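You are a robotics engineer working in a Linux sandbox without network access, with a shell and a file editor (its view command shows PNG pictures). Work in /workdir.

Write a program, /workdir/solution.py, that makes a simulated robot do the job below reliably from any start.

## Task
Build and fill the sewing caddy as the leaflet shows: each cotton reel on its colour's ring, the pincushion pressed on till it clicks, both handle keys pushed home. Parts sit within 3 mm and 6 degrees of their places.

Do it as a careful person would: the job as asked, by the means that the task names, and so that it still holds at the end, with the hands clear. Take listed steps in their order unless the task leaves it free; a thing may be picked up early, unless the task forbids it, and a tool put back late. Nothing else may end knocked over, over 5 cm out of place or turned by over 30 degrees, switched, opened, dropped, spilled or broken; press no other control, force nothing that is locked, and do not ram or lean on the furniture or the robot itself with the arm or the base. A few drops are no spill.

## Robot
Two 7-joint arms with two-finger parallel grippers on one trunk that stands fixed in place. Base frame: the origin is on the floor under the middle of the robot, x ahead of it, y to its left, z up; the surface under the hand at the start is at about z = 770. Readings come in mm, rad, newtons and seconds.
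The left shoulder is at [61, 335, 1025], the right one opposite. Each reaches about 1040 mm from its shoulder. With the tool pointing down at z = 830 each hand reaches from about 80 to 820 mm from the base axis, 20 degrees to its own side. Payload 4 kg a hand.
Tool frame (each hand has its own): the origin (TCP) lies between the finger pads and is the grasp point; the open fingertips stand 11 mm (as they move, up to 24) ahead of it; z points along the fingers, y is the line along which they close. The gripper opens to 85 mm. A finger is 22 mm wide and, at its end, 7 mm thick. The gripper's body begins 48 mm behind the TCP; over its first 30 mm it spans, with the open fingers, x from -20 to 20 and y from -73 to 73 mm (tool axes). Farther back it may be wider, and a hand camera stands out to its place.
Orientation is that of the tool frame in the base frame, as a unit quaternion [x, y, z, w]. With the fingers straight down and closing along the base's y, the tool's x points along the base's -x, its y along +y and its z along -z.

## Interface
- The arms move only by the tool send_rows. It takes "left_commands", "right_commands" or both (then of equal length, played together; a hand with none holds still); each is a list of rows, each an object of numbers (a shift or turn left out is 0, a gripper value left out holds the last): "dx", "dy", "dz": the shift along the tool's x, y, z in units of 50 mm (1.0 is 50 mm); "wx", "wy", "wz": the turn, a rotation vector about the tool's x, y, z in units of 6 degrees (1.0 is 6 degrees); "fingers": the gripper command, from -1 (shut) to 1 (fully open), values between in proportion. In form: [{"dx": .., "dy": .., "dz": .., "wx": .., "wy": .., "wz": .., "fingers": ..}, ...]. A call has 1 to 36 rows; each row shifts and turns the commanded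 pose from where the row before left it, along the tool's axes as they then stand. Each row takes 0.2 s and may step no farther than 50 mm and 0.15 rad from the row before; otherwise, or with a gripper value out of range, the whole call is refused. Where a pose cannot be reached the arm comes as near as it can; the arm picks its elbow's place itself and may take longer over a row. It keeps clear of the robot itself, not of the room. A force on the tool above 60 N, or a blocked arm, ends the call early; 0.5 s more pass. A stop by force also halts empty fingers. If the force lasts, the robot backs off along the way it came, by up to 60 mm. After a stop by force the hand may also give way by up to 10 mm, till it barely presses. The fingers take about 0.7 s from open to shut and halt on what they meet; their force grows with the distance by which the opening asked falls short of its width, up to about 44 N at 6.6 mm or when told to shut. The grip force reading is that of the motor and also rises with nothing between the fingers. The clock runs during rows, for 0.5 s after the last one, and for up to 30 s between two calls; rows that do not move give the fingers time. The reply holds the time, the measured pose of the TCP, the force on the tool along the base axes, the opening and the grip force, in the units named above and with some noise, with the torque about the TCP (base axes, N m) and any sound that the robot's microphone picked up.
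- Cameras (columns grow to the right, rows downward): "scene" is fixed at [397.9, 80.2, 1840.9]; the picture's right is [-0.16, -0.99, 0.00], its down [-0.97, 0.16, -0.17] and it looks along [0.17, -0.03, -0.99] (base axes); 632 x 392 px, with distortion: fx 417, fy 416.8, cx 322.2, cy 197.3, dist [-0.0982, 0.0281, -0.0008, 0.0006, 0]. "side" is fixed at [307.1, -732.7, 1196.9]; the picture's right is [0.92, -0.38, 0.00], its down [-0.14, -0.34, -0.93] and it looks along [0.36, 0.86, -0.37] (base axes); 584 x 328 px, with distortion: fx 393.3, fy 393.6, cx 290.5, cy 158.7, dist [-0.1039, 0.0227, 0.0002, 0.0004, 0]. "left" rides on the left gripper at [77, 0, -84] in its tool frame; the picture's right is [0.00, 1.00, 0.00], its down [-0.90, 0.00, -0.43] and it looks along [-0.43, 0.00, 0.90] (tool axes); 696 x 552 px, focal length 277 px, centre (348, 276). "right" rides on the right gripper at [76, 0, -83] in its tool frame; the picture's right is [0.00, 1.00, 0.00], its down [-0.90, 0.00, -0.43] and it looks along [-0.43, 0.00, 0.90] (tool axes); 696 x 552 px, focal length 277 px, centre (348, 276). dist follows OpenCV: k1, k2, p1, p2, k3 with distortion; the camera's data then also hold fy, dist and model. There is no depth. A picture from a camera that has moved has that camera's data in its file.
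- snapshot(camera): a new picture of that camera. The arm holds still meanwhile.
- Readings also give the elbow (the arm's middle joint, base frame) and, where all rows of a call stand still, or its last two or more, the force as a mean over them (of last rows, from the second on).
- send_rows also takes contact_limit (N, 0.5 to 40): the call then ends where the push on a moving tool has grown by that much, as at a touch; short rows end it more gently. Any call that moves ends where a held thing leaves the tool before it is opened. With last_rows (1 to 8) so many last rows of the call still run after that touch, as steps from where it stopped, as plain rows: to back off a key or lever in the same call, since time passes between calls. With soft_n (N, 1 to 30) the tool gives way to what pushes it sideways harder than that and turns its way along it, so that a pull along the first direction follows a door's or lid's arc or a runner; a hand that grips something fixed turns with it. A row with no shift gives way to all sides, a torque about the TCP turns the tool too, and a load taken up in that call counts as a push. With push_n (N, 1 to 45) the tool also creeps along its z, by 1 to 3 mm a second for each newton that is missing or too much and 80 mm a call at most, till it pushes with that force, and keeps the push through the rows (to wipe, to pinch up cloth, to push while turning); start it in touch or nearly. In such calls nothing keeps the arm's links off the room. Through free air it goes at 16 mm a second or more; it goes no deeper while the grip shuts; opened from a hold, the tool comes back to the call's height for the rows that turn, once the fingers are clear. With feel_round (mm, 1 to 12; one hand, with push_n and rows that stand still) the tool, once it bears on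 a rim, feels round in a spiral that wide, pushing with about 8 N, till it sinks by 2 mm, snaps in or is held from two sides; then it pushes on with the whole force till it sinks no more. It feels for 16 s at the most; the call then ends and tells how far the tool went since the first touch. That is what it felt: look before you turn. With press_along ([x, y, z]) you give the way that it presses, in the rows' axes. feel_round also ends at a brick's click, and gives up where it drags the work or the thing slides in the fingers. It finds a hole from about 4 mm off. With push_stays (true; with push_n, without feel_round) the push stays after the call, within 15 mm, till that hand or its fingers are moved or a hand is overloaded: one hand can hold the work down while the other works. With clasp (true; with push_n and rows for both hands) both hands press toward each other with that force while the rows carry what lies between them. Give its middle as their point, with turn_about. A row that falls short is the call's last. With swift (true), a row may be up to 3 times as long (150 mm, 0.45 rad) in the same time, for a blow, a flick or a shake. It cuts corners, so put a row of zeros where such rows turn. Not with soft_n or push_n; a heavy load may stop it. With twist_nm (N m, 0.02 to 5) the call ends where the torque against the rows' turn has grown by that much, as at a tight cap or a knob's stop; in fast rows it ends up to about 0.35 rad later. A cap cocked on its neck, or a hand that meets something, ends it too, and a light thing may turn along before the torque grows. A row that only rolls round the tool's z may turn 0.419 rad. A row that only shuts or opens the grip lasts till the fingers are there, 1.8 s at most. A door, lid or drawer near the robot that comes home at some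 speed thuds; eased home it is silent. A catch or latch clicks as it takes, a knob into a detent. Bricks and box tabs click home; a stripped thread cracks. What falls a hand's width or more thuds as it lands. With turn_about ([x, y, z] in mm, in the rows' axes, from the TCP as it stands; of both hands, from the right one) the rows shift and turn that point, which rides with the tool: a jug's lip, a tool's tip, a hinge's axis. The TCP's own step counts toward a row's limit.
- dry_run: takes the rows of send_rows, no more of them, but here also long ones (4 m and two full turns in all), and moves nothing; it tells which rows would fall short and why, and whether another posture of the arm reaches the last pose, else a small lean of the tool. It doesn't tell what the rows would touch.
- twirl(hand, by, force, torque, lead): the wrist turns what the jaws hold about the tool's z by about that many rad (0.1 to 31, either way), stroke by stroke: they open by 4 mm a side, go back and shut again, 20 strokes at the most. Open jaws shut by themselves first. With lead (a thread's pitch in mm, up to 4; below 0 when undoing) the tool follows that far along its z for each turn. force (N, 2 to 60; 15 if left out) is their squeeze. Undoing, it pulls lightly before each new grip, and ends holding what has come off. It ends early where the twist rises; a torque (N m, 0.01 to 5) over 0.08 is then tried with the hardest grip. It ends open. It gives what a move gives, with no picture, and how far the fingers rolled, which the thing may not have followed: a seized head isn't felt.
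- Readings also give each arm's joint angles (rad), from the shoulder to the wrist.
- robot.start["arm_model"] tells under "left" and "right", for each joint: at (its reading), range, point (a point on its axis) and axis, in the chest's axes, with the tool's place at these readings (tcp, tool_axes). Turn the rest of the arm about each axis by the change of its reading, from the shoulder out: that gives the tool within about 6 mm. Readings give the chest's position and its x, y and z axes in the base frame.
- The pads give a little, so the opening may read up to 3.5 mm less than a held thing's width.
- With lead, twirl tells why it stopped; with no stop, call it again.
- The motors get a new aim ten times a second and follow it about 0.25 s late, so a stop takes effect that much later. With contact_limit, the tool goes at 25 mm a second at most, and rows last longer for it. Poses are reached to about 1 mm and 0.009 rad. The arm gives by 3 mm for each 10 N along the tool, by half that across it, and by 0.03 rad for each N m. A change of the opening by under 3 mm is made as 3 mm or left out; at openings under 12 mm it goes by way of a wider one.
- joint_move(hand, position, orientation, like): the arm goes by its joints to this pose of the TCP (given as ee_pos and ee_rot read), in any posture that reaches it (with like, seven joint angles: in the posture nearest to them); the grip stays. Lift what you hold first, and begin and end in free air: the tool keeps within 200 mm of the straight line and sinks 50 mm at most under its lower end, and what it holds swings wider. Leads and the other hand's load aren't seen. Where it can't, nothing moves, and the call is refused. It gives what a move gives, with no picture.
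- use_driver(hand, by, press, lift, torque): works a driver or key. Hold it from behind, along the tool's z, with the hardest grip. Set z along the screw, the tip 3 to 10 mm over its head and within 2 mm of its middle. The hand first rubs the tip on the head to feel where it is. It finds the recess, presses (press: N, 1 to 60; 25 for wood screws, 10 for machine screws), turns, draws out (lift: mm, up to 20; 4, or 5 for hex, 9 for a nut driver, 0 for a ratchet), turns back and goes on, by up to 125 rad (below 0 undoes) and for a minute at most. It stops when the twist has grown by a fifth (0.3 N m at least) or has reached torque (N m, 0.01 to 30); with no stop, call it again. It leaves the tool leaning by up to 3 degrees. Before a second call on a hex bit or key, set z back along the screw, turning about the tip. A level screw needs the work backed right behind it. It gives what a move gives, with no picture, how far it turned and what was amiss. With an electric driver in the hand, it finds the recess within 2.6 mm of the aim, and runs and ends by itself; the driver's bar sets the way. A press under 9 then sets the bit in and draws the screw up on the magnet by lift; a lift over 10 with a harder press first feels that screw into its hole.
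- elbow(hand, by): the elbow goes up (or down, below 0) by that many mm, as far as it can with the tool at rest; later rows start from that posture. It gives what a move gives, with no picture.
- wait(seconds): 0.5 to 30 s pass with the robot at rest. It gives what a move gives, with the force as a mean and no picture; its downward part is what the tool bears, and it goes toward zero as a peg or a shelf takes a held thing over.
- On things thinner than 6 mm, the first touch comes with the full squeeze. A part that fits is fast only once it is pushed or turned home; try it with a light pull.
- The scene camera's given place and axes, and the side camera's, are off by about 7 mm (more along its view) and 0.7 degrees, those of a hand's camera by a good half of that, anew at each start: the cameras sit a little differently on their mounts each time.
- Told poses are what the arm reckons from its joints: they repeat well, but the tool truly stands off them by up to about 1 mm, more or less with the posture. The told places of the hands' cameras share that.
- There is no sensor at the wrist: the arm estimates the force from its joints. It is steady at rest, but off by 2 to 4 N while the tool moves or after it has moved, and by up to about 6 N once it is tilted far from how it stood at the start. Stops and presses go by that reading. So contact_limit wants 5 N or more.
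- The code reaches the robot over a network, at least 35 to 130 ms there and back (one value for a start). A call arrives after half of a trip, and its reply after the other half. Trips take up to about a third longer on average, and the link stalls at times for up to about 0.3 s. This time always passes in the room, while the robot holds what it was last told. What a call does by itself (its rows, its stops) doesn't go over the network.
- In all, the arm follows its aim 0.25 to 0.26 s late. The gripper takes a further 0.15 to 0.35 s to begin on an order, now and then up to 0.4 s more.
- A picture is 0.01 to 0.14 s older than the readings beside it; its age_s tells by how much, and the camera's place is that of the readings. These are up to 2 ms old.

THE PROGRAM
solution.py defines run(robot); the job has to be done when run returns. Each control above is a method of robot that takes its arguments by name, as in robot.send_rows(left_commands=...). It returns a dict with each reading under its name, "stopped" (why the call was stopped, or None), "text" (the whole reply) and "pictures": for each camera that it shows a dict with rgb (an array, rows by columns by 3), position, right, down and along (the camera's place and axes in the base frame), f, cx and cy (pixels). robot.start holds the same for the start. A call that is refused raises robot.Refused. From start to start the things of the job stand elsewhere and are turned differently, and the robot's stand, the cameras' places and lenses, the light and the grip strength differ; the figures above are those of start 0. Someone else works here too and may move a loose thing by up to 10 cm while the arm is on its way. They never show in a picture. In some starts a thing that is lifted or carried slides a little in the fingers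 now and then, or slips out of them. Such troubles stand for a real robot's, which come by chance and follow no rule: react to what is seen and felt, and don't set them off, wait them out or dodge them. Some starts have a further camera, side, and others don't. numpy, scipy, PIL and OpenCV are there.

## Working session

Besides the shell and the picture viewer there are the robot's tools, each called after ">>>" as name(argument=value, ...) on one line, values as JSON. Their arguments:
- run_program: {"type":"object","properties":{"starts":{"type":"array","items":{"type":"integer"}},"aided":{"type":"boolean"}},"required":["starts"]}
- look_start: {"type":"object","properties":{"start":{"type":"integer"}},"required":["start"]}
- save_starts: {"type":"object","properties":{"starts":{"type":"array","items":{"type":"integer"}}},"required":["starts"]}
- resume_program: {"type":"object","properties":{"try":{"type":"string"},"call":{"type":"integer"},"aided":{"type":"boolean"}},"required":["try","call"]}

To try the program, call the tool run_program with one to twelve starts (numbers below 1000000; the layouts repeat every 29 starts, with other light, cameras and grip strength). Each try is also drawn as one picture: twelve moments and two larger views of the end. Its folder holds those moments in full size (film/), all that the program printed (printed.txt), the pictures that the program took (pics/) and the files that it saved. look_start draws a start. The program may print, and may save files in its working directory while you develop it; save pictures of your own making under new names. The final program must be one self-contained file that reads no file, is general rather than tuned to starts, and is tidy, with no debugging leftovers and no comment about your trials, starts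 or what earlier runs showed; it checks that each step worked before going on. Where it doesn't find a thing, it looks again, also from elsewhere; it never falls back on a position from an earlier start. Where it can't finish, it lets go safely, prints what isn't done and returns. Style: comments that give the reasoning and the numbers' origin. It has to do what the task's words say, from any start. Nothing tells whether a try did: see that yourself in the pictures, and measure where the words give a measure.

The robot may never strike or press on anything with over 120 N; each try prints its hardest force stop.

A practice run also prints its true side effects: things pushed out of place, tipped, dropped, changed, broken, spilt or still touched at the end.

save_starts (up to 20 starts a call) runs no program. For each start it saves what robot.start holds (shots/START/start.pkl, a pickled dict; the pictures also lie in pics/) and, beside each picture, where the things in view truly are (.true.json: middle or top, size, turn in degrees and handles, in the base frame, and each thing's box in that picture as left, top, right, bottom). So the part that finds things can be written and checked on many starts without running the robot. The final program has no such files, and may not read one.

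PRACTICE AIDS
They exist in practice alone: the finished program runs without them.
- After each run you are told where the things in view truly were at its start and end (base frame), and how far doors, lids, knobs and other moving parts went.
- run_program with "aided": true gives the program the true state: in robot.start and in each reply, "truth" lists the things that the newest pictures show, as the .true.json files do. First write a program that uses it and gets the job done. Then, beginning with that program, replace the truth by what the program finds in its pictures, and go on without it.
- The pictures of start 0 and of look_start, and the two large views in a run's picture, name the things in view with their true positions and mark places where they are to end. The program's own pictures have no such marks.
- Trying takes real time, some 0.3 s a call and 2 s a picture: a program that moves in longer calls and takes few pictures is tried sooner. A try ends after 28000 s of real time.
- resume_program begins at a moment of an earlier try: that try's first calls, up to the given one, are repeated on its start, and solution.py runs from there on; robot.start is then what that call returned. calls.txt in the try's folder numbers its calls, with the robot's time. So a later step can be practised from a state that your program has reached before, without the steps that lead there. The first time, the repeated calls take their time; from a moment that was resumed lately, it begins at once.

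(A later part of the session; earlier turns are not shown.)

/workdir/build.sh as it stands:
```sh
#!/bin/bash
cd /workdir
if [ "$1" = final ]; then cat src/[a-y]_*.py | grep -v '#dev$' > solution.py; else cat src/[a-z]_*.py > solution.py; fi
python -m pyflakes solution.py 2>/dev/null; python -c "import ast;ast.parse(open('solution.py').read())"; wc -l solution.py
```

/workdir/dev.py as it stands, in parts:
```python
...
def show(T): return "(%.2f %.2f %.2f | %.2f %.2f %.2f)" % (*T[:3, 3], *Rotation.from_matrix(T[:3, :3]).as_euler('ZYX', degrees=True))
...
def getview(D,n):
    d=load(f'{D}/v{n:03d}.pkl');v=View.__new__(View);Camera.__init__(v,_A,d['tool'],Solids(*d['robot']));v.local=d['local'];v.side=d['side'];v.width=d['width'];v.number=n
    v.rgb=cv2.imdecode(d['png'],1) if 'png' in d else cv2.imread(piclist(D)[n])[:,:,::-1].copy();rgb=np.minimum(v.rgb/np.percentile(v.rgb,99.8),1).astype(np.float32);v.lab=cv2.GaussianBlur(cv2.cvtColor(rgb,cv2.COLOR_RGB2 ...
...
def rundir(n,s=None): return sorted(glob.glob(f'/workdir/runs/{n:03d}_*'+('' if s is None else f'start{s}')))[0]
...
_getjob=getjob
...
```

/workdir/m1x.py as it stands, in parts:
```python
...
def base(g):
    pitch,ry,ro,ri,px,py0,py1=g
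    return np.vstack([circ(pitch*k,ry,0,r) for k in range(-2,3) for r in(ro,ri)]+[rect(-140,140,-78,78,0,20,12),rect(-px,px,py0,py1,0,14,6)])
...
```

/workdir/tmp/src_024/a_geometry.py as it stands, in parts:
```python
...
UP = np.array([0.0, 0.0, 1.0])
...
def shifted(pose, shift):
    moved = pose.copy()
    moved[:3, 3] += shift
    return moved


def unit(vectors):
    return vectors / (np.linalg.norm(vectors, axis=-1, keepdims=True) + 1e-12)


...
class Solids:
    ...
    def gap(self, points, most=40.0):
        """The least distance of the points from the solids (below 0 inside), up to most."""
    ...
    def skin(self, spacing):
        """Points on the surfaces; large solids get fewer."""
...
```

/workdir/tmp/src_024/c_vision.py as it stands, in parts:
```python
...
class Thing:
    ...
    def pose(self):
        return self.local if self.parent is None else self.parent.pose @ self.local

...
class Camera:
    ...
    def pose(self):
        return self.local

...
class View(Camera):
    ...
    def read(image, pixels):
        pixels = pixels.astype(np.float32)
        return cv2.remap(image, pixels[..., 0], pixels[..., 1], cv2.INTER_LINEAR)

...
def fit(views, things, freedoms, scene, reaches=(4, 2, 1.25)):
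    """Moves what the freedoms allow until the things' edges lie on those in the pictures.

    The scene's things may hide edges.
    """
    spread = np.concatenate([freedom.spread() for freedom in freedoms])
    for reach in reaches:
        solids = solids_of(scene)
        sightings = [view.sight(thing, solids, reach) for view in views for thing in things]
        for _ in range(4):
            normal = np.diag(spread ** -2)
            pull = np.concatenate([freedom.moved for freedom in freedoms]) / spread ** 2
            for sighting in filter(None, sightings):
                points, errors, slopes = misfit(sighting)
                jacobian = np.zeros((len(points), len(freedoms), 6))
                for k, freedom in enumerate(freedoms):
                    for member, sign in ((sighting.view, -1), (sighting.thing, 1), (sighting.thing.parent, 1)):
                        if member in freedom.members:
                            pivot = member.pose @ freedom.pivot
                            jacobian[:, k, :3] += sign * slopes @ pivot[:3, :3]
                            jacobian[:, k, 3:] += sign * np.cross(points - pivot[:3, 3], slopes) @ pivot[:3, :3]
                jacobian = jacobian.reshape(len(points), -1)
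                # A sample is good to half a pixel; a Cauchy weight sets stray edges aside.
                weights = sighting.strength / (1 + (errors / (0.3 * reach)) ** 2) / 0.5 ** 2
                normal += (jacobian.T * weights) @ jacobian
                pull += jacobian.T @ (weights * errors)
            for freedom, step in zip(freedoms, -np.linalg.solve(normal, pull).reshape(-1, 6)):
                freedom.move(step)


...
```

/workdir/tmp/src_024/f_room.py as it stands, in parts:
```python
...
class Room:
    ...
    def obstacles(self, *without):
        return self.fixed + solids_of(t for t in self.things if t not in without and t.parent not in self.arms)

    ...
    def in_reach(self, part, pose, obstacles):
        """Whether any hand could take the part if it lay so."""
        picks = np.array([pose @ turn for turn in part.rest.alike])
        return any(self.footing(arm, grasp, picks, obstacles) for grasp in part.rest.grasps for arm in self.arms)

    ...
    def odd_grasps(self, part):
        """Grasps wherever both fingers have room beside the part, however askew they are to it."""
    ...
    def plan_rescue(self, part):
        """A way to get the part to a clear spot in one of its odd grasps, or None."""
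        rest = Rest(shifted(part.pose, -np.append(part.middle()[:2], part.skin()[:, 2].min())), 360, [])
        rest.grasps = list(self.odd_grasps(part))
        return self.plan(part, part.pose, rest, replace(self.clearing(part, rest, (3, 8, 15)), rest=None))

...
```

```bash
cd /workdir; cat > tmp/u9.py <<'EOF'
exec(open('/workdir/dev.py').read())
D=rundir(26,98)
ims=[]
for n in (80,83,84,85):
    im=getview(D,n).rgb[:,:,::-1][0:360,130:570].copy(); cv2.putText(im,str(n),(5,18),0,0.6,(0,0,255),2); ims.append(im)
cv2.imwrite('/workdir/tmp/m.png',np.vstack([np.hstack(ims[:2]),np.hstack(ims[2:])]))
j,V,p=_getjob(D,86); print(p.name,show(p.pose),p.known,p.kind.rests.index(p.rest), show(j.base.pose), show(j.racks[0].pose))
p.known=True
ob=j.obstacles(p); t=time.time()
print('gap',ob.gap(p.skin()+6*UP),'in reach',j.in_reach(p,p.pose,ob))
g=list(j.odd_grasps(p)); print(len(g),time.time()-t)
print(j.plan_rescue(p), time.time()-t)
ax=p.pose[:3,2]; ac=unit(np.cross(ax,UP))
for a in (-40,-20,0,20,40):
    print(a,[int(j.in_reach(p,shifted(p.pose,a*ax+b*ac),ob)) for b in (-10,-5,0,5,10)],[round(ob.gap(p.skin()+6*UP+a*ax+b*ac),1) for b in (-10,-5,0,5,10)])
print(ax,ac)
EOF
timeout 200 python3 tmp/u9.py
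```

```text
reel (572.52 -293.87 793.48 | 7.08 -0.01 -0.20) True 0 (564.03 13.47 806.25 | 68.96 -0.07 -0.07) (597.41 -291.39 793.52 | -84.22 -0.20 0.01)
gap 5.964010431466374 in reach True
16880 5.241966962814331
Plan(cost=np.float64(1.757976942637522), arm=<__main__.Arm object at 0x7f7ef3d6c2d0>, grasp=Grasp(pose=array([[ 0.992, -0.123, -0.   ,  0.104],
       [-0.123, -0.992,  0.004,  0.017],
       [-0.001, -0.003, -1.   , 27.277],
       [ 0.   ,  0.   ,  0.   ,  1.   ]]), width=np.float64(29.93234855889426), cost=np.float64(1.0222614288419551), low=inf, play=np.float64(5.509820306971015), final=True, odd=True), pick=array([[   0.992,   -0.123,   -0.001,  572.515],
       [   0.123,    0.992,    0.003, -293.871],
       [   0.   ,   -0.004,    1.   ,  793.481],
       [   0.   ,    0.   ,    0.   ,    1.   ]]), target=Target(rest=None, goals=[array([[  0.992,  -0.123,  -0.001, 380.014],
       [  0.123,   0.992,   0.003,  19.91 ],
       [  0.   ,  -0.004,   1.   , 770.048],
       [  0.   ,   0.   ,   0.   ,   1.   ]]), array([[  0.798,  -0.603,  -0.002, 380.057],
       [  0.603,   0.798,   0.003,  19.929],
       [  0.   ,  -0.004,   1.   , 770.048],
       [  0.   ,   0.   ,   0.   ,   1.   ]]), array([[  0.389,  -0.921,  -0.003, 380.085],
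       [  0.921,   0.389,   0.001,  19.967],
       [  0.   ,  -0.004,   1.   , 770.048],
       [  0.   ,   0.   ,   0.   ,   1.   ]]), array([[ -0.123,  -0.992,  -0.003, 380.09 ],
       [  0.992,  -0.123,  -0.001,  20.014],
       [  0.   ,  -0.004,   1.   , 770.048],
       [  0.   ,   0.   ,   0.   ,   1.   ]]), array([[ -0.603,  -0.798,  -0.003, 380.071],
       [  0.798,  -0.603,  -0.002,  20.057],
       [  0.   ,  -0.004,   1.   , 770.048],
       [  0.   ,   0.   ,   0.   ,   1.   ]]), array([[ -0.921,  -0.389,  -0.001, 380.033],
       [  0.389,  -0.921,  -0.003,  20.085],
       [  0.   ,  -0.004,   1.   , 770.048],
       [  0.   ,   0.   ,   0.   ,   1.   ]]), array([[ -0.992,   0.123,   0.001, 379.986],
       [ -0.123,  -0.992,  -0.003,  20.09 ],
       [  0.   ,  -0.004,   1.   , 770.048],
       [  0.   ,   0.   ,   0.   ,   1.   ]]), array([[ -0.798,   0.603,   0.002, 379.943],
       [ -0.603,  -0.798,  -0.003,  20.071],
       [  0.   ,  -0.004,   1.   , 770.048],
       [  0.   ,   0.   ,   0.   ,   1.   ]]), array([[ -0.389,   0.921,   0.003, 379.915],
       [ -0.921,  -0.389,  -0.001,  20.033],
       [  0.   ,  -0.004,   1.   , 770.048],
       [  0.   ,   0.   ,   0.   ,   1.   ]]), array([[  0.123,   0.992,   0.003, 379.91 ],
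       [ -0.992,   0.123,   0.001,  19.986],
       [  0.   ,  -0.004,   1.   , 770.048],
       [  0.   ,   0.   ,   0.   ,   1.   ]]), array([[  0.603,   0.798,   0.003, 379.929],
       [ -0.798,   0.603,   0.002,  19.943],
       [  0.   ,  -0.004,   1.   , 770.048],
       [  0.   ,   0.   ,   0.   ,   1.   ]]), array([[  0.921,   0.389,   0.001, 379.967],
       [ -0.389,   0.921,   0.003,  19.915],
       [  0.   ,  -0.004,   1.   , 770.048],
       [  0.   ,   0.   ,   0.   ,   1.   ]]), array([[  0.992,  -0.123,  -0.001, 440.014],
       [  0.123,   0.992,   0.003, 159.91 ],
       [  0.   ,  -0.004,   1.   , 770.048],
       [  0.   ,   0.   ,   0.   ,   1.   ]]), array([[  0.798,  -0.603,  -0.002, 440.057],
       [  0.603,   0.798,   0.003, 159.929],
       [  0.   ,  -0.004,   1.   , 770.048],
       [  0.   ,   0.   ,   0.   ,   1.   ]]), array([[  0.389,  -0.921,  -0.003, 440.085],
       [  0.921,   0.389,   0.001, 159.967],
       [  0.   ,  -0.004,   1.   , 770.048],
       [  0.   ,   0.   ,   0.   ,   1.   ]]), array([[ -0.123,  -0.992,  -0.003, 440.09 ],
       [  0.992,  -0.123,  -0.001, 160.014],
       [  0.   ,  -0.004,   1.   , 770.048],
       [  0.   ,   0.   ,   0.   ,   1.   ]]), array([[ -0.603,  -0.798,  -0.003, 440.071],
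       [  0.798,  -0.603,  -0.002, 160.057],
       [  0.   ,  -0.004,   1.   , 770.048],
       [  0.   ,   0.   ,   0.   ,   1.   ]]), array([[ -0.921,  -0.389,  -0.001, 440.033],
       [  0.389,  -0.921,  -0.003, 160.085],
       [  0.   ,  -0.004,   1.   , 770.048],
       [  0.   ,   0.   ,   0.   ,   1.   ]]), array([[ -0.992,   0.123,   0.001, 439.986],
       [ -0.123,  -0.992,  -0.003, 160.09 ],
       [  0.   ,  -0.004,   1.   , 770.048],
       [  0.   ,   0.   ,   0.   ,   1.   ]]), array([[ -0.798,   0.603,   0.002, 439.943],
       [ -0.603,  -0.798,  -0.003, 160.071],
       [  0.   ,  -0.004,   1.   , 770.048],
       [  0.   ,   0.   ,   0.   ,   1.   ]]), array([[ -0.389,   0.921,   0.003, 439.915],
       [ -0.921,  -0.389,  -0.001, 160.033],
       [  0.   ,  -0.004,   1.   , 770.048],
       [  0.   ,   0.   ,   0.   ,   1.   ]]), array([[  0.123,   0.992,   0.003, 439.91 ],
       [ -0.992,   0.123,   0.001, 159.986],
       [  0.   ,  -0.004,   1.   , 770.048],
       [  0.   ,   0.   ,   0.   ,   1.   ]]), array([[  0.603,   0.798,   0.003, 439.929],
       [ -0.798,   0.603,   0.002, 159.943],
       [  0.   ,  -0.004,   1.   , 770.048],
       [  0.   ,   0.   ,   0.   ,   1.   ]]), array([[  0.921,   0.389,   0.001, 439.967],
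       [ -0.389,   0.921,   0.003, 159.915],
       [  0.   ,  -0.004,   1.   , 770.048],
       [  0.   ,   0.   ,   0.   ,   1.   ]]), array([[   0.992,   -0.123,   -0.001,  380.014],
       [   0.123,    0.992,    0.003, -160.09 ],
       [   0.   ,   -0.004,    1.   ,  770.048],
       [   0.   ,    0.   ,    0.   ,    1.   ]]), array([[   0.798,   -0.603,   -0.002,  380.057],
       [   0.603,    0.798,    0.003, -160.071],
       [   0.   ,   -0.004,    1.   ,  770.048],
       [   0.   ,    0.   ,    0.   ,    1.   ]]), array([[   0.389,   -0.921,   -0.003,  380.085],
       [   0.921,    0.389,    0.001, -160.033],
       [   0.   ,   -0.004,    1.   ,  770.048],
       [   0.   ,    0.   ,    0.   ,    1.   ]]), array([[  -0.123,   -0.992,   -0.003,  380.09 ],
       [   0.992,   -0.123,   -0.001, -159.986],
       [   0.   ,   -0.004,    1.   ,  770.048],
       [   0.   ,    0.   ,    0.   ,    1.   ]]), array([[  -0.603,   -0.798,   -0.003,  380.071],
       [   0.798,   -0.603,   -0.002, -159.943],
       [   0.   ,   -0.004,    1.   ,  770.048],
       [   0.   ,    0.   ,    0.   ,    1.   ]]), array([[  -0.921,   -0.389,   -0.001,  380.033],
       [   0.389,   -0.921,   -0.003, -159.915],
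       [   0.   ,   -0.004,    1.   ,  770.048],
       [   0.   ,    0.   ,    0.   ,    1.   ]]), array([[  -0.992,    0.123,    0.001,  379.986],
       [  -0.123,   -0.992,   -0.003, -159.91 ],
       [   0.   ,   -0.004,    1.   ,  770.048],
       [   0.   ,    0.   ,    0.   ,    1.   ]]), array([[  -0.798,    0.603,    0.002,  379.943],
       [  -0.603,   -0.798,   -0.003, -159.929],
       [   0.   ,   -0.004,    1.   ,  770.048],
       [   0.   ,    0.   ,    0.   ,    1.   ]]), array([[  -0.389,    0.921,    0.003,  379.915],
       [  -0.921,   -0.389,   -0.001, -159.967],
       [   0.   ,   -0.004,    1.   ,  770.048],
       [   0.   ,    0.   ,    0.   ,    1.   ]]), array([[   0.123,    0.992,    0.003,  379.91 ],
       [  -0.992,    0.123,    0.001, -160.014],
       [   0.   ,   -0.004,    1.   ,  770.048],
       [   0.   ,    0.   ,    0.   ,    1.   ]]), array([[   0.603,    0.798,    0.003,  379.929],
       [  -0.798,    0.603,    0.002, -160.057],
       [   0.   ,   -0.004,    1.   ,  770.048],
       [   0.   ,    0.   ,    0.   ,    1.   ]]), array([[   0.921,    0.389,    0.001,  379.967],
       [  -0.389,    0.921,    0.003, -160.085],
       [   0.   ,   -0.004,    1.   ,  770.048],
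       [   0.   ,    0.   ,    0.   ,    1.   ]])], hovers=[array([[  0.992,  -0.123,  -0.001, 380.014],
       [  0.123,   0.992,   0.003,  19.91 ],
       [  0.   ,  -0.004,   1.   , 795.048],
       [  0.   ,   0.   ,   0.   ,   1.   ]]), array([[  0.798,  -0.603,  -0.002, 380.057],
       [  0.603,   0.798,   0.003,  19.929],
       [  0.   ,  -0.004,   1.   , 795.048],
       [  0.   ,   0.   ,   0.   ,   1.   ]]), array([[  0.389,  -0.921,  -0.003, 380.085],
       [  0.921,   0.389,   0.001,  19.967],
       [  0.   ,  -0.004,   1.   , 795.048],
       [  0.   ,   0.   ,   0.   ,   1.   ]]), array([[ -0.123,  -0.992,  -0.003, 380.09 ],
       [  0.992,  -0.123,  -0.001,  20.014],
       [  0.   ,  -0.004,   1.   , 795.048],
       [  0.   ,   0.   ,   0.   ,   1.   ]]), array([[ -0.603,  -0.798,  -0.003, 380.071],
       [  0.798,  -0.603,  -0.002,  20.057],
       [  0.   ,  -0.004,   1.   , 795.048],
       [  0.   ,   0.   ,   0.   ,   1.   ]]), array([[ -0.921,  -0.389,  -0.001, 380.033],
       [  0.389,  -0.921,  -0.003,  20.085],
       [  0.   ,  -0.004,   1.   , 795.048],
       [  0.   ,   0.   ,   0.   ,   1.   ]]), array([[ -0.992,   0.123,   0.001, 379.986],
       [ -0.123,  -0.992,  -0.003,  20.09 ],
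       [  0.   ,  -0.004,   1.   , 795.048],
       [  0.   ,   0.   ,   0.   ,   1.   ]]), array([[ -0.798,   0.603,   0.002, 379.943],
       [ -0.603,  -0.798,  -0.003,  20.071],
       [  0.   ,  -0.004,   1.   , 795.048],
       [  0.   ,   0.   ,   0.   ,   1.   ]]), array([[ -0.389,   0.921,   0.003, 379.915],
       [ -0.921,  -0.389,  -0.001,  20.033],
       [  0.   ,  -0.004,   1.   , 795.048],
       [  0.   ,   0.   ,   0.   ,   1.   ]]), array([[  0.123,   0.992,   0.003, 379.91 ],
       [ -0.992,   0.123,   0.001,  19.986],
       [  0.   ,  -0.004,   1.   , 795.048],
       [  0.   ,   0.   ,   0.   ,   1.   ]]), array([[  0.603,   0.798,   0.003, 379.929],
       [ -0.798,   0.603,   0.002,  19.943],
       [  0.   ,  -0.004,   1.   , 795.048],
       [  0.   ,   0.   ,   0.   ,   1.   ]]), array([[  0.921,   0.389,   0.001, 379.967],
       [ -0.389,   0.921,   0.003,  19.915],
       [  0.   ,  -0.004,   1.   , 795.048],
       [  0.   ,   0.   ,   0.   ,   1.   ]]), array([[  0.992,  -0.123,  -0.001, 440.014],
       [  0.123,   0.992,   0.003, 159.91 ],
       [  0.   ,  -0.004,   1.   , 795.048],
       [  0.   ,   0.   ,   0.   ,   1.   ]]), array([[  0.798,  -0.603,  -0.002, 440.057],
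       [  0.603,   0.798,   0.003, 159.929],
       [  0.   ,  -0.004,   1.   , 795.048],
       [  0.   ,   0.   ,   0.   ,   1.   ]]), array([[  0.389,  -0.921,  -0.003, 440.085],
       [  0.921,   0.389,   0.001, 159.967],
       [  0.   ,  -0.004,   1.   , 795.048],
       [  0.   ,   0.   ,   0.   ,   1.   ]]), array([[ -0.123,  -0.992,  -0.003, 440.09 ],
       [  0.992,  -0.123,  -0.001, 160.014],
       [  0.   ,  -0.004,   1.   , 795.048],
       [  0.   ,   0.   ,   0.   ,   1.   ]]), array([[ -0.603,  -0.798,  -0.003, 440.071],
       [  0.798,  -0.603,  -0.002, 160.057],
       [  0.   ,  -0.004,   1.   , 795.048],
       [  0.   ,   0.   ,   0.   ,   1.   ]]), array([[ -0.921,  -0.389,  -0.001, 440.033],
       [  0.389,  -0.921,  -0.003, 160.085],
       [  0.   ,  -0.004,   1.   , 795.048],
       [  0.   ,   0.   ,   0.   ,   1.   ]]), array([[ -0.992,   0.123,   0.001, 439.986],
       [ -0.123,  -0.992,  -0.003, 160.09 ],
       [  0.   ,  -0.004,   1.   , 795.048],
       [  0.   ,   0.   ,   0.   ,   1.   ]]), array([[ -0.798,   0.603,   0.002, 439.943],
       [ -0.603,  -0.798,  -0.003, 160.071],
       [  0.   ,  -0.004,   1.   , 795.048],
       [  0.   ,   0.   ,   0.   ,   1.   ]]), array([[ -0.389,   0.921,   0.003, 439.915],
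       [ -0.921,  -0.389,  -0.001, 160.033],
       [  0.   ,  -0.004,   1.   , 795.048],
       [  0.   ,   0.   ,   0.   ,   1.   ]]), array([[  0.123,   0.992,   0.003, 439.91 ],
       [ -0.992,   0.123,   0.001, 159.986],
       [  0.   ,  -0.004,   1.   , 795.048],
       [  0.   ,   0.   ,   0.   ,   1.   ]]), array([[  0.603,   0.798,   0.003, 439.929],
       [ -0.798,   0.603,   0.002, 159.943],
       [  0.   ,  -0.004,   1.   , 795.048],
       [  0.   ,   0.   ,   0.   ,   1.   ]]), array([[  0.921,   0.389,   0.001, 439.967],
       [ -0.389,   0.921,   0.003, 159.915],
       [  0.   ,  -0.004,   1.   , 795.048],
       [  0.   ,   0.   ,   0.   ,   1.   ]]), array([[   0.992,   -0.123,   -0.001,  380.014],
       [   0.123,    0.992,    0.003, -160.09 ],
       [   0.   ,   -0.004,    1.   ,  795.048],
       [   0.   ,    0.   ,    0.   ,    1.   ]]), array([[   0.798,   -0.603,   -0.002,  380.057],
       [   0.603,    0.798,    0.003, -160.071],
       [   0.   ,   -0.004,    1.   ,  795.048],
       [   0.   ,    0.   ,    0.   ,    1.   ]]), array([[   0.389,   -0.921,   -0.003,  380.085],
       [   0.921,    0.389,    0.001, -160.033],
       [   0.   ,   -0.004,    1.   ,  795.048],
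       [   0.   ,    0.   ,    0.   ,    1.   ]]), array([[  -0.123,   -0.992,   -0.003,  380.09 ],
       [   0.992,   -0.123,   -0.001, -159.986],
       [   0.   ,   -0.004,    1.   ,  795.048],
       [   0.   ,    0.   ,    0.   ,    1.   ]]), array([[  -0.603,   -0.798,   -0.003,  380.071],
       [   0.798,   -0.603,   -0.002, -159.943],
       [   0.   ,   -0.004,    1.   ,  795.048],
       [   0.   ,    0.   ,    0.   ,    1.   ]]), array([[  -0.921,   -0.389,   -0.001,  380.033],
       [   0.389,   -0.921,   -0.003, -159.915],
       [   0.   ,   -0.004,    1.   ,  795.048],
       [   0.   ,    0.   ,    0.   ,    1.   ]]), array([[  -0.992,    0.123,    0.001,  379.986],
       [  -0.123,   -0.992,   -0.003, -159.91 ],
       [   0.   ,   -0.004,    1.   ,  795.048],
       [   0.   ,    0.   ,    0.   ,    1.   ]]), array([[  -0.798,    0.603,    0.002,  379.943],
       [  -0.603,   -0.798,   -0.003, -159.929],
       [   0.   ,   -0.004,    1.   ,  795.048],
       [   0.   ,    0.   ,    0.   ,    1.   ]]), array([[  -0.389,    0.921,    0.003,  379.915],
       [  -0.921,   -0.389,   -0.001, -159.967],
       [   0.   ,   -0.004,    1.   ,  795.048],
       [   0.   ,    0.   ,    0.   ,    1.   ]]), array([[   0.123,    0.992,    0.003,  379.91 ],
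       [  -0.992,    0.123,    0.001, -160.014],
       [   0.   ,   -0.004,    1.   ,  795.048],
       [   0.   ,    0.   ,    0.   ,    1.   ]]), array([[   0.603,    0.798,    0.003,  379.929],
       [  -0.798,    0.603,    0.002, -160.057],
       [   0.   ,   -0.004,    1.   ,  795.048],
       [   0.   ,    0.   ,    0.   ,    1.   ]]), array([[   0.921,    0.389,    0.001,  379.967],
       [  -0.389,    0.921,    0.003, -160.085],
       [   0.   ,   -0.004,    1.   ,  795.048],
       [   0.   ,    0.   ,    0.   ,    1.   ]])], shorts=(3, 8, 15), seated=False, margin=1.2, landings={(<__main__.Arm object at 0x7f7ef3d4c050>, Grasp(pose=array([[-0.129,  0.99 , -0.047,  0.693],
       [ 0.93 ,  0.138,  0.342, -5.033],
       [ 0.345,  0.   , -0.938, 43.435],
       [ 0.   ,  0.   ,  0.   ,  1.   ]]), width=np.float64(29.71566573605412), cost=np.float64(1.2114677374549867), low=inf, play=np.float64(7.517926668598136), final=True, odd=True)): Landing(cost=np.float64(0.3629277903553465), goal=array([[  -0.389,    0.921,    0.003,  379.915],
       [  -0.921,   -0.389,   -0.001, -159.967],
       [   0.   ,   -0.004,    1.   ,  770.048],
       [   0.   ,    0.   ,    0.   ,    1.   ]]), hover=array([[  -0.389,    0.921,    0.003,  379.915],
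< truncated lines 233-4635 >
...   [  0.   ,  -0.004,   1.   , 795.048],
       [  0.   ,   0.   ,   0.   ,   1.   ]]), short=3), (<__main__.Arm object at 0x7f7ef3d4c050>, Grasp(pose=array([[-0.123, -0.992, -0.   , -0.001],
       [-0.992,  0.123,  0.004, -0.093],
       [-0.003,  0.001, -1.   , 45.071],
       [ 0.   ,  0.   ,  0.   ,  1.   ]]), width=np.float64(29.773559645761225), cost=np.float64(1.0085492550663613), low=inf, play=np.float64(7.524676924821279), final=True, odd=True)): Landing(cost=np.float64(0.0020368843537692527), goal=array([[   0.798,   -0.603,   -0.002,  380.057],
       [   0.603,    0.798,    0.003, -160.071],
       [   0.   ,   -0.004,    1.   ,  770.048],
       [   0.   ,    0.   ,    0.   ,    1.   ]]), hover=array([[   0.798,   -0.603,   -0.002,  380.057],
       [   0.603,    0.798,    0.003, -160.071],
       [   0.   ,   -0.004,    1.   ,  795.048],
       [   0.   ,    0.   ,    0.   ,    1.   ]]), short=3), (<__main__.Arm object at 0x7f7ef3d6c2d0>, Grasp(pose=array([[-0.123, -0.992, -0.   , -0.001],
       [-0.992,  0.123,  0.004, -0.093],
       [-0.003,  0.001, -1.   , 45.071],
       [ 0.   ,  0.   ,  0.   ,  1.   ]]), width=np.float64(29.773559645761225), cost=np.float64(1.0085492550663613), low=inf, play=np.float64(7.524676924821279), final=True, odd=True)): Landing(cost=np.float64(0.01241092320397108), goal=array([[ -0.921,  -0.389,  -0.001, 440.033],
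       [  0.389,  -0.921,  -0.003, 160.085],
       [  0.   ,  -0.004,   1.   , 770.048],
       [  0.   ,   0.   ,   0.   ,   1.   ]]), hover=array([[ -0.921,  -0.389,  -0.001, 440.033],
       [  0.389,  -0.921,  -0.003, 160.085],
       [  0.   ,  -0.004,   1.   , 795.048],
       [  0.   ,   0.   ,   0.   ,   1.   ]]), short=3), (<__main__.Arm object at 0x7f7ef3d4c050>, Grasp(pose=array([[-0.75 ,  0.603, -0.273, -0.278],
       [ 0.565,  0.798,  0.21 ,  0.235],
       [ 0.344,  0.003, -0.939, 28.723],
       [ 0.   ,  0.   ,  0.   ,  1.   ]]), width=np.float64(29.72616049017227), cost=np.float64(1.4096498859514135), low=inf, play=np.float64(4.600272168239776), final=True, odd=True)): Landing(cost=np.float64(0.6586908864800147), goal=array([[  -0.798,    0.603,    0.002,  379.943],
       [  -0.603,   -0.798,   -0.003, -159.929],
       [   0.   ,   -0.004,    1.   ,  770.048],
       [   0.   ,    0.   ,    0.   ,    1.   ]]), hover=array([[  -0.798,    0.603,    0.002,  379.943],
       [  -0.603,   -0.798,   -0.003, -159.929],
       [   0.   ,   -0.004,    1.   ,  795.048],
       [   0.   ,    0.   ,    0.   ,    1.   ]]), short=3), (<__main__.Arm object at 0x7f7ef3d6c2d0>, Grasp(pose=array([[-0.75 ,  0.603, -0.273, -0.278],
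       [ 0.565,  0.798,  0.21 ,  0.235],
       [ 0.344,  0.003, -0.939, 28.723],
       [ 0.   ,  0.   ,  0.   ,  1.   ]]), width=np.float64(29.72616049017227), cost=np.float64(1.4096498859514135), low=inf, play=np.float64(4.600272168239776), final=True, odd=True)): Landing(cost=np.float64(0.2912869536564715), goal=array([[  0.603,   0.798,   0.003, 439.929],
       [ -0.798,   0.603,   0.002, 159.943],
       [  0.   ,  -0.004,   1.   , 770.048],
       [  0.   ,   0.   ,   0.   ,   1.   ]]), hover=array([[  0.603,   0.798,   0.003, 439.929],
       [ -0.798,   0.603,   0.002, 159.943],
       [  0.   ,  -0.004,   1.   , 795.048],
       [  0.   ,   0.   ,   0.   ,   1.   ]]), short=3), (<__main__.Arm object at 0x7f7ef3d4c050>, Grasp(pose=array([[ 0.75 , -0.603,  0.273,  0.378],
       [-0.568, -0.798, -0.203, -0.261],
       [ 0.34 , -0.003, -0.94 , 28.722],
       [ 0.   ,  0.   ,  0.   ,  1.   ]]), width=np.float64(29.726160490172266), cost=np.float64(1.4149429491462095), low=inf, play=np.float64(4.610779028285041), final=True, odd=True)): Landing(cost=np.float64(0.6584645939249283), goal=array([[   0.798,   -0.603,   -0.002,  380.057],
       [   0.603,    0.798,    0.003, -160.071],
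       [   0.   ,   -0.004,    1.   ,  770.048],
       [   0.   ,    0.   ,    0.   ,    1.   ]]), hover=array([[   0.798,   -0.603,   -0.002,  380.057],
       [   0.603,    0.798,    0.003, -160.071],
       [   0.   ,   -0.004,    1.   ,  795.048],
       [   0.   ,    0.   ,    0.   ,    1.   ]]), short=3), (<__main__.Arm object at 0x7f7ef3d6c2d0>, Grasp(pose=array([[ 0.75 , -0.603,  0.273,  0.378],
       [-0.568, -0.798, -0.203, -0.261],
       [ 0.34 , -0.003, -0.94 , 28.722],
       [ 0.   ,  0.   ,  0.   ,  1.   ]]), width=np.float64(29.726160490172266), cost=np.float64(1.4149429491462095), low=inf, play=np.float64(4.610779028285041), final=True, odd=True)): Landing(cost=np.float64(0.29115282958307365), goal=array([[ -0.603,  -0.798,  -0.003, 440.071],
       [  0.798,  -0.603,  -0.002, 160.057],
       [  0.   ,  -0.004,   1.   , 770.048],
       [  0.   ,   0.   ,   0.   ,   1.   ]]), hover=array([[ -0.603,  -0.798,  -0.003, 440.071],
       [  0.798,  -0.603,  -0.002, 160.057],
       [  0.   ,  -0.004,   1.   , 795.048],
       [  0.   ,   0.   ,   0.   ,   1.   ]]), short=3), (<__main__.Arm object at 0x7f7ef3d4c050>, Grasp(pose=array([[ 0.99 ,  0.138, -0.   ,  0.127],
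       [ 0.138, -0.99 ,  0.004,  0.048],
       [ 0.   , -0.003, -1.   , 27.283],
       [ 0.   ,  0.   ,  0.   ,  1.   ]]), width=np.float64(29.875994223277758), cost=np.float64(1.0175409803850588), low=inf, play=np.float64(5.511816996669779), final=True, odd=True)): Landing(cost=np.float64(0.00017381246006564766), goal=array([[  0.603,   0.798,   0.003, 379.929],
       [ -0.798,   0.603,   0.002,  19.943],
       [  0.   ,  -0.004,   1.   , 770.048],
       [  0.   ,   0.   ,   0.   ,   1.   ]]), hover=array([[  0.603,   0.798,   0.003, 379.929],
       [ -0.798,   0.603,   0.002,  19.943],
       [  0.   ,  -0.004,   1.   , 795.048],
       [  0.   ,   0.   ,   0.   ,   1.   ]]), short=3), (<__main__.Arm object at 0x7f7ef3d6c2d0>, Grasp(pose=array([[ 0.99 ,  0.138, -0.   ,  0.127],
       [ 0.138, -0.99 ,  0.004,  0.048],
       [ 0.   , -0.003, -1.   , 27.283],
       [ 0.   ,  0.   ,  0.   ,  1.   ]]), width=np.float64(29.875994223277758), cost=np.float64(1.0175409803850588), low=inf, play=np.float64(5.511816996669779), final=True, odd=True)): Landing(cost=np.float64(0.0013374527267329128), goal=array([[  0.798,  -0.603,  -0.002, 380.057],
       [  0.603,   0.798,   0.003,  19.929],
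       [  0.   ,  -0.004,   1.   , 770.048],
       [  0.   ,   0.   ,   0.   ,   1.   ]]), hover=array([[  0.798,  -0.603,  -0.002, 380.057],
       [  0.603,   0.798,   0.003,  19.929],
       [  0.   ,  -0.004,   1.   , 795.048],
       [  0.   ,   0.   ,   0.   ,   1.   ]]), short=3), (<__main__.Arm object at 0x7f7ef3d4c050>, Grasp(pose=array([[-0.99 , -0.138, -0.   , -0.137],
       [-0.138,  0.99 ,  0.004,  0.012],
       [-0.   ,  0.003, -1.   , 27.283],
       [ 0.   ,  0.   ,  0.   ,  1.   ]]), width=np.float64(29.875994223277814), cost=np.float64(1.017540980385081), low=inf, play=np.float64(5.51171816183502), final=True, odd=True)): Landing(cost=np.float64(0.00017046942139664623), goal=array([[ -0.603,  -0.798,  -0.003, 380.071],
       [  0.798,  -0.603,  -0.002,  20.057],
       [  0.   ,  -0.004,   1.   , 770.048],
       [  0.   ,   0.   ,   0.   ,   1.   ]]), hover=array([[ -0.603,  -0.798,  -0.003, 380.071],
       [  0.798,  -0.603,  -0.002,  20.057],
       [  0.   ,  -0.004,   1.   , 795.048],
       [  0.   ,   0.   ,   0.   ,   1.   ]]), short=3), (<__main__.Arm object at 0x7f7ef3d6c2d0>, Grasp(pose=array([[-0.99 , -0.138, -0.   , -0.137],
       [-0.138,  0.99 ,  0.004,  0.012],
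       [-0.   ,  0.003, -1.   , 27.283],
       [ 0.   ,  0.   ,  0.   ,  1.   ]]), width=np.float64(29.875994223277814), cost=np.float64(1.017540980385081), low=inf, play=np.float64(5.51171816183502), final=True, odd=True)): Landing(cost=np.float64(0.0013287129681183174), goal=array([[ -0.798,   0.603,   0.002, 379.943],
       [ -0.603,  -0.798,  -0.003,  20.071],
       [  0.   ,  -0.004,   1.   , 770.048],
       [  0.   ,   0.   ,   0.   ,   1.   ]]), hover=array([[ -0.798,   0.603,   0.002, 379.943],
       [ -0.603,  -0.798,  -0.003,  20.071],
       [  0.   ,  -0.004,   1.   , 795.048],
       [  0.   ,   0.   ,   0.   ,   1.   ]]), short=3), (<__main__.Arm object at 0x7f7ef3d4c050>, Grasp(pose=array([[ 0.992, -0.123, -0.   ,  0.104],
       [-0.123, -0.992,  0.004,  0.017],
       [-0.001, -0.003, -1.   , 27.277],
       [ 0.   ,  0.   ,  0.   ,  1.   ]]), width=np.float64(29.93234855889426), cost=np.float64(1.0222614288419551), low=inf, play=np.float64(5.509820306971015), final=True, odd=True)): Landing(cost=np.float64(0.002040715889657818), goal=array([[   0.603,    0.798,    0.003,  379.929],
       [  -0.798,    0.603,    0.002, -160.057],
       [   0.   ,   -0.004,    1.   ,  770.048],
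       [   0.   ,    0.   ,    0.   ,    1.   ]]), hover=array([[   0.603,    0.798,    0.003,  379.929],
       [  -0.798,    0.603,    0.002, -160.057],
       [   0.   ,   -0.004,    1.   ,  795.048],
       [   0.   ,    0.   ,    0.   ,    1.   ]]), short=3), (<__main__.Arm object at 0x7f7ef3d6c2d0>, Grasp(pose=array([[ 0.992, -0.123, -0.   ,  0.104],
       [-0.123, -0.992,  0.004,  0.017],
       [-0.001, -0.003, -1.   , 27.277],
       [ 0.   ,  0.   ,  0.   ,  1.   ]]), width=np.float64(29.93234855889426), cost=np.float64(1.0222614288419551), low=inf, play=np.float64(5.509820306971015), final=True, odd=True)): Landing(cost=np.float64(0.012397876426863519), goal=array([[  0.389,  -0.921,  -0.003, 440.085],
       [  0.921,   0.389,   0.001, 159.967],
       [  0.   ,  -0.004,   1.   , 770.048],
       [  0.   ,   0.   ,   0.   ,   1.   ]]), hover=array([[  0.389,  -0.921,  -0.003, 440.085],
       [  0.921,   0.389,   0.001, 159.967],
       [  0.   ,  -0.004,   1.   , 795.048],
       [  0.   ,   0.   ,   0.   ,   1.   ]]), short=3), (<__main__.Arm object at 0x7f7ef3d4c050>, Grasp(pose=array([[-0.992,  0.123, -0.   , -0.096],
       [ 0.123,  0.992,  0.004,  0.042],
       [ 0.001,  0.003, -1.   , 27.277],
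       [ 0.   ,  0.   ,  0.   ,  1.   ]]), width=np.float64(29.93234855889426), cost=np.float64(1.0222614288419551), low=inf, play=np.float64(5.509929744138205), final=True, odd=True)): Landing(cost=np.float64(0.0020320163805420677), goal=array([[  -0.603,   -0.798,   -0.003,  380.071],
       [   0.798,   -0.603,   -0.002, -159.943],
       [   0.   ,   -0.004,    1.   ,  770.048],
       [   0.   ,    0.   ,    0.   ,    1.   ]]), hover=array([[  -0.603,   -0.798,   -0.003,  380.071],
       [   0.798,   -0.603,   -0.002, -159.943],
       [   0.   ,   -0.004,    1.   ,  795.048],
       [   0.   ,    0.   ,    0.   ,    1.   ]]), short=3), (<__main__.Arm object at 0x7f7ef3d6c2d0>, Grasp(pose=array([[-0.992,  0.123, -0.   , -0.096],
       [ 0.123,  0.992,  0.004,  0.042],
       [ 0.001,  0.003, -1.   , 27.277],
       [ 0.   ,  0.   ,  0.   ,  1.   ]]), width=np.float64(29.93234855889426), cost=np.float64(1.0222614288419551), low=inf, play=np.float64(5.509929744138205), final=True, odd=True)): Landing(cost=np.float64(0.012417998994993518), goal=array([[ -0.389,   0.921,   0.003, 439.915],
       [ -0.921,  -0.389,  -0.001, 160.033],
       [  0.   ,  -0.004,   1.   , 770.048],
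       [  0.   ,   0.   ,   0.   ,   1.   ]]), hover=array([[ -0.389,   0.921,   0.003, 439.915],
       [ -0.921,  -0.389,  -0.001, 160.033],
       [  0.   ,  -0.004,   1.   , 795.048],
       [  0.   ,   0.   ,   0.   ,   1.   ]]), short=3), (<__main__.Arm object at 0x7f7ef3d4c050>, Grasp(pose=array([[ 0.741,  0.615,  0.27 ,  0.255],
       [ 0.576, -0.789,  0.213,  0.225],
       [ 0.344, -0.003, -0.939, 28.717],
       [ 0.   ,  0.   ,  0.   ,  1.   ]]), width=np.float64(29.783794456389728), cost=np.float64(1.4235011041464993), low=inf, play=np.float64(4.603455338610914), final=True, odd=True)): Landing(cost=np.float64(0.356853381033746), goal=array([[   0.603,    0.798,    0.003,  379.929],
       [  -0.798,    0.603,    0.002, -160.057],
       [   0.   ,   -0.004,    1.   ,  770.048],
       [   0.   ,    0.   ,    0.   ,    1.   ]]), hover=array([[   0.603,    0.798,    0.003,  379.929],
       [  -0.798,    0.603,    0.002, -160.057],
       [   0.   ,   -0.004,    1.   ,  795.048],
       [   0.   ,    0.   ,    0.   ,    1.   ]]), short=3), (<__main__.Arm object at 0x7f7ef3d6c2d0>, Grasp(pose=array([[ 0.741,  0.615,  0.27 ,  0.255],
       [ 0.576, -0.789,  0.213,  0.225],
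       [ 0.344, -0.003, -0.939, 28.717],
       [ 0.   ,  0.   ,  0.   ,  1.   ]]), width=np.float64(29.783794456389728), cost=np.float64(1.4235011041464993), low=inf, play=np.float64(4.603455338610914), final=True, odd=True)): Landing(cost=np.float64(0.2821759555056831), goal=array([[  0.921,   0.389,   0.001, 439.967],
       [ -0.389,   0.921,   0.003, 159.915],
       [  0.   ,  -0.004,   1.   , 770.048],
       [  0.   ,   0.   ,   0.   ,   1.   ]]), hover=array([[  0.921,   0.389,   0.001, 439.967],
       [ -0.389,   0.921,   0.003, 159.915],
       [  0.   ,  -0.004,   1.   , 795.048],
       [  0.   ,   0.   ,   0.   ,   1.   ]]), short=3), (<__main__.Arm object at 0x7f7ef3d4c050>, Grasp(pose=array([[-0.741, -0.615, -0.27 , -0.352],
       [-0.579,  0.789, -0.207, -0.248],
       [ 0.34 ,  0.003, -0.94 , 28.716],
       [ 0.   ,  0.   ,  0.   ,  1.   ]]), width=np.float64(29.783794456389728), cost=np.float64(1.428355395183913), low=inf, play=np.float64(4.613574476767944), final=True, odd=True)): Landing(cost=np.float64(0.3568353536922704), goal=array([[  -0.603,   -0.798,   -0.003,  380.071],
       [   0.798,   -0.603,   -0.002, -159.943],
       [   0.   ,   -0.004,    1.   ,  770.048],
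       [   0.   ,    0.   ,    0.   ,    1.   ]]), hover=array([[  -0.603,   -0.798,   -0.003,  380.071],
       [   0.798,   -0.603,   -0.002, -159.943],
       [   0.   ,   -0.004,    1.   ,  795.048],
       [   0.   ,    0.   ,    0.   ,    1.   ]]), short=3), (<__main__.Arm object at 0x7f7ef3d6c2d0>, Grasp(pose=array([[-0.741, -0.615, -0.27 , -0.352],
       [-0.579,  0.789, -0.207, -0.248],
       [ 0.34 ,  0.003, -0.94 , 28.716],
       [ 0.   ,  0.   ,  0.   ,  1.   ]]), width=np.float64(29.783794456389728), cost=np.float64(1.428355395183913), low=inf, play=np.float64(4.613574476767944), final=True, odd=True)): Landing(cost=np.float64(0.28204573337764405), goal=array([[ -0.921,  -0.389,  -0.001, 440.033],
       [  0.389,  -0.921,  -0.003, 160.085],
       [  0.   ,  -0.004,   1.   , 770.048],
       [  0.   ,   0.   ,   0.   ,   1.   ]]), hover=array([[ -0.921,  -0.389,  -0.001, 440.033],
       [  0.389,  -0.921,  -0.003, 160.085],
       [  0.   ,  -0.004,   1.   , 795.048],
       [  0.   ,   0.   ,   0.   ,   1.   ]]), short=3)})) 13.101667881011963
-40 [0, 0, 0, 0, 0] [-10.6, -10.6, -10.6, -10.6, -10.6]
-20 [1, 1, 1, 1, 1] [-10.5, -10.5, -10.5, -10.5, -10.5]
0 [1, 1, 1, 1, 1] [6.0, 6.0, 6.0, 6.0, 6.0]
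20 [1, 1, 1, 1, 1] [26.0, 26.0, 26.0, 26.0, 26.0]
40 [1, 1, 1, 1, 1] [40.0, 40.0, 40.0, 35.7, 31.5]
[-0.001  0.003  1.   ] [ 0.989  0.151 -0.   ]
```

View /workdir/tmp/m.png

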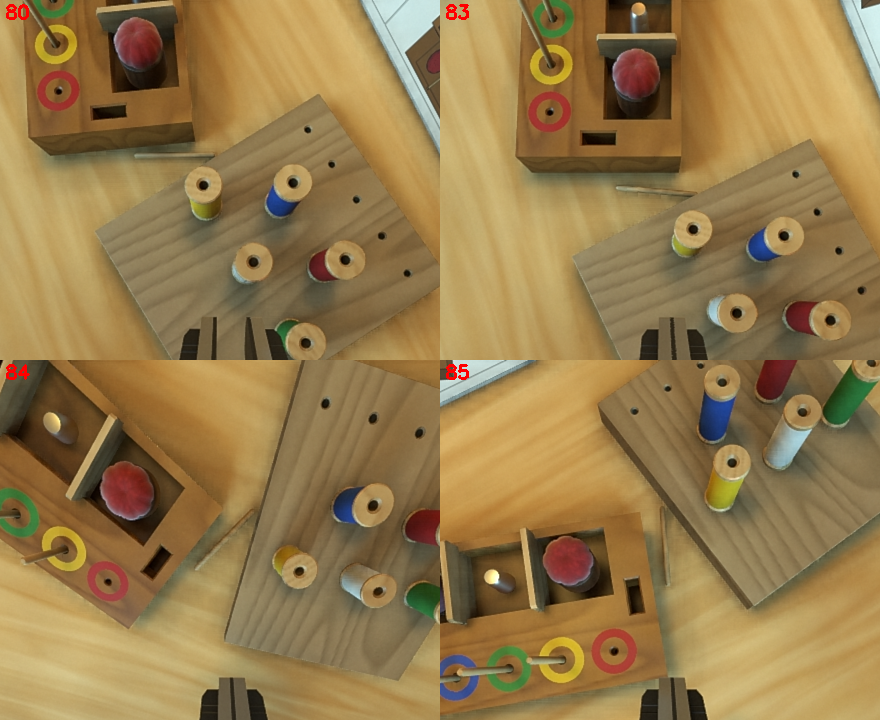

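```bash
cd /workdir; ./build.sh final; cmp solution.py tmp/final_024.py && cmp solution.py runs/024_start12356/solution.py && echo same; grep -n "open(\|pickle\|#dev\|log(\"\|DROP" solution.py
```

```text
2185 solution.py
same
```

>>> run_program(starts=[57571,890831])

```text
start 57571: the program ran to its end; ended at 800 s after 502 calls; force stops 0; side effects: none; picture: runs/027_start57571/film.png
truly, at the start (base frame, mm): sewing caddy base middle [555.0, 62.0, 795.0], turned 17.0 degrees; caddy divider middle [685.0, 434.0, 802.0], turned -107.0 degrees; caddy upright middle [771.0, 408.0, 851.0], turned -107.0 degrees; handle key middle [601.0, 460.0, 803.0], turned -17.0 degrees; caddy divider middle [668.0, 377.0, 802.0], turned -107.0 degrees; caddy upright middle [754.0, 350.0, 851.0], turned -107.0 degrees; handle key middle [584.0, 403.0, 803.0], turned -17.0 degrees; caddy handle bar middle [649.0, 301.0, 812.0], turned -17.0 degrees; spool pin middle [748.0, -174.0, 817.0], turned -84.0 degrees; red cotton reel middle [696.0, -300.0, 820.0], turned -84.0 degrees; spool pin middle [753.0, -216.0, 817.0], turned -84.0 degrees; yellow cotton reel middle [625.0, -199.0, 820.0], turned -84.0 degrees; spool pin middle [757.0, -258.0, 817.0], turned -84.0 degrees; green cotton reel middle [640.0, -342.0, 820.0], turned -84.0 degrees; spool pin middle [761.0, -300.0, 817.0], turned -84.0 degrees; blue cotton reel middle [689.0, -229.0, 820.0], turned -84.0 degrees
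truly, at the end (base frame, mm): sewing caddy base middle [555.0, 62.0, 795.0], turned 17.0 degrees; caddy divider middle [531.0, 17.0, 805.0], turned -163.0 degrees; caddy upright middle [438.0, 27.0, 855.0], turned -163.0 degrees; handle key middle [440.0, 28.0, 919.0], turned -164.0 degrees; caddy divider middle [600.0, 37.0, 805.0], turned -163.0 degrees; caddy upright middle [672.0, 96.0, 855.0], turned -163.0 degrees; handle key middle [670.0, 96.0, 919.0], turned 17.0 degrees; caddy handle bar middle [555.0, 62.0, 906.0], turned 16.0 degrees; spool pin middle [634.0, 134.0, 824.0], turned -63.0 degrees; red cotton reel middle [450.0, 80.0, 832.0], turned -44.0 degrees; spool pin middle [588.0, 121.0, 824.0], turned -54.0 degrees; yellow cotton reel middle [496.0, 93.0, 832.0], turned -55.0 degrees; spool pin middle [542.0, 107.0, 824.0], turned -44.0 degrees; green cotton reel middle [542.0, 107.0, 832.0], turned -33.0 degrees; spool pin middle [496.0, 93.0, 824.0], turned -43.0 degrees; blue cotton reel middle [587.0, 121.0, 832.0], turned -55.0 degrees
The caddy is built and filled.

start 890831: the program ran to its end; ended at 819 s after 525 calls; force stops 0; side effects: none; picture: runs/027_start890831/film.png
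truly, at the start (base frame, mm): sewing caddy base middle [643.0, -19.0, 795.0], turned -14.0 degrees; caddy divider middle [629.0, 382.0, 802.0], turned -92.0 degrees; caddy upright middle [619.0, 479.0, 845.0], turned 154.0 degrees; handle key middle [541.0, 385.0, 803.0], turned -2.0 degrees; caddy divider middle [627.0, 322.0, 802.0], turned -92.0 degrees; caddy upright middle [717.0, 319.0, 851.0], turned -92.0 degrees; handle key middle [539.0, 325.0, 803.0], turned -2.0 degrees; caddy handle bar middle [629.0, 244.0, 812.0], turned -2.0 degrees; spool pin middle [760.0, -196.0, 817.0], turned -90.0 degrees; red cotton reel middle [695.0, -316.0, 820.0], turned -90.0 degrees; spool pin middle [760.0, -238.0, 817.0], turned -90.0 degrees; yellow cotton reel middle [635.0, -208.0, 820.0], turned -90.0 degrees; spool pin middle [760.0, -280.0, 817.0], turned -90.0 degrees; green cotton reel middle [635.0, -352.0, 820.0], turned -90.0 degrees; spool pin middle [760.0, -322.0, 817.0], turned -90.0 degrees; blue cotton reel middle [695.0, -244.0, 820.0], turned -90.0 degrees
truly, at the end (base frame, mm): sewing caddy base middle [643.0, -19.0, 795.0], turned -14.0 degrees; caddy divider middle [599.0, -45.0, 805.0], turned 166.0 degrees; caddy upright middle [525.0, 12.0, 855.0], turned -14.0 degrees; handle key middle [526.0, 11.0, 919.0], turned 166.0 degrees; caddy divider middle [669.0, -63.0, 805.0], turned 166.0 degrees; caddy upright middle [761.0, -49.0, 855.0], turned 166.0 degrees; handle key middle [759.0, -48.0, 919.0], turned -14.0 degrees; caddy handle bar middle [643.0, -19.0, 906.0], turned -14.0 degrees; spool pin middle [748.0, 3.0, 824.0], turned -75.0 degrees; red cotton reel middle [561.0, 51.0, 832.0], turned -55.0 degrees; spool pin middle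 [700.0, 15.0, 825.0], turned -74.0 degrees; yellow cotton reel middle [609.0, 39.0, 832.0], turned -69.0 degrees; spool pin middle [655.0, 27.0, 824.0], turned -54.0 degrees; green cotton reel middle [655.0, 27.0, 832.0], turned -54.0 degrees; spool pin middle [608.0, 39.0, 824.0], turned -55.0 degrees; blue cotton reel middle [700.0, 16.0, 832.0], turned -75.0 degrees
Trouble: the upright missed its seat
The caddy is built and filled.
```

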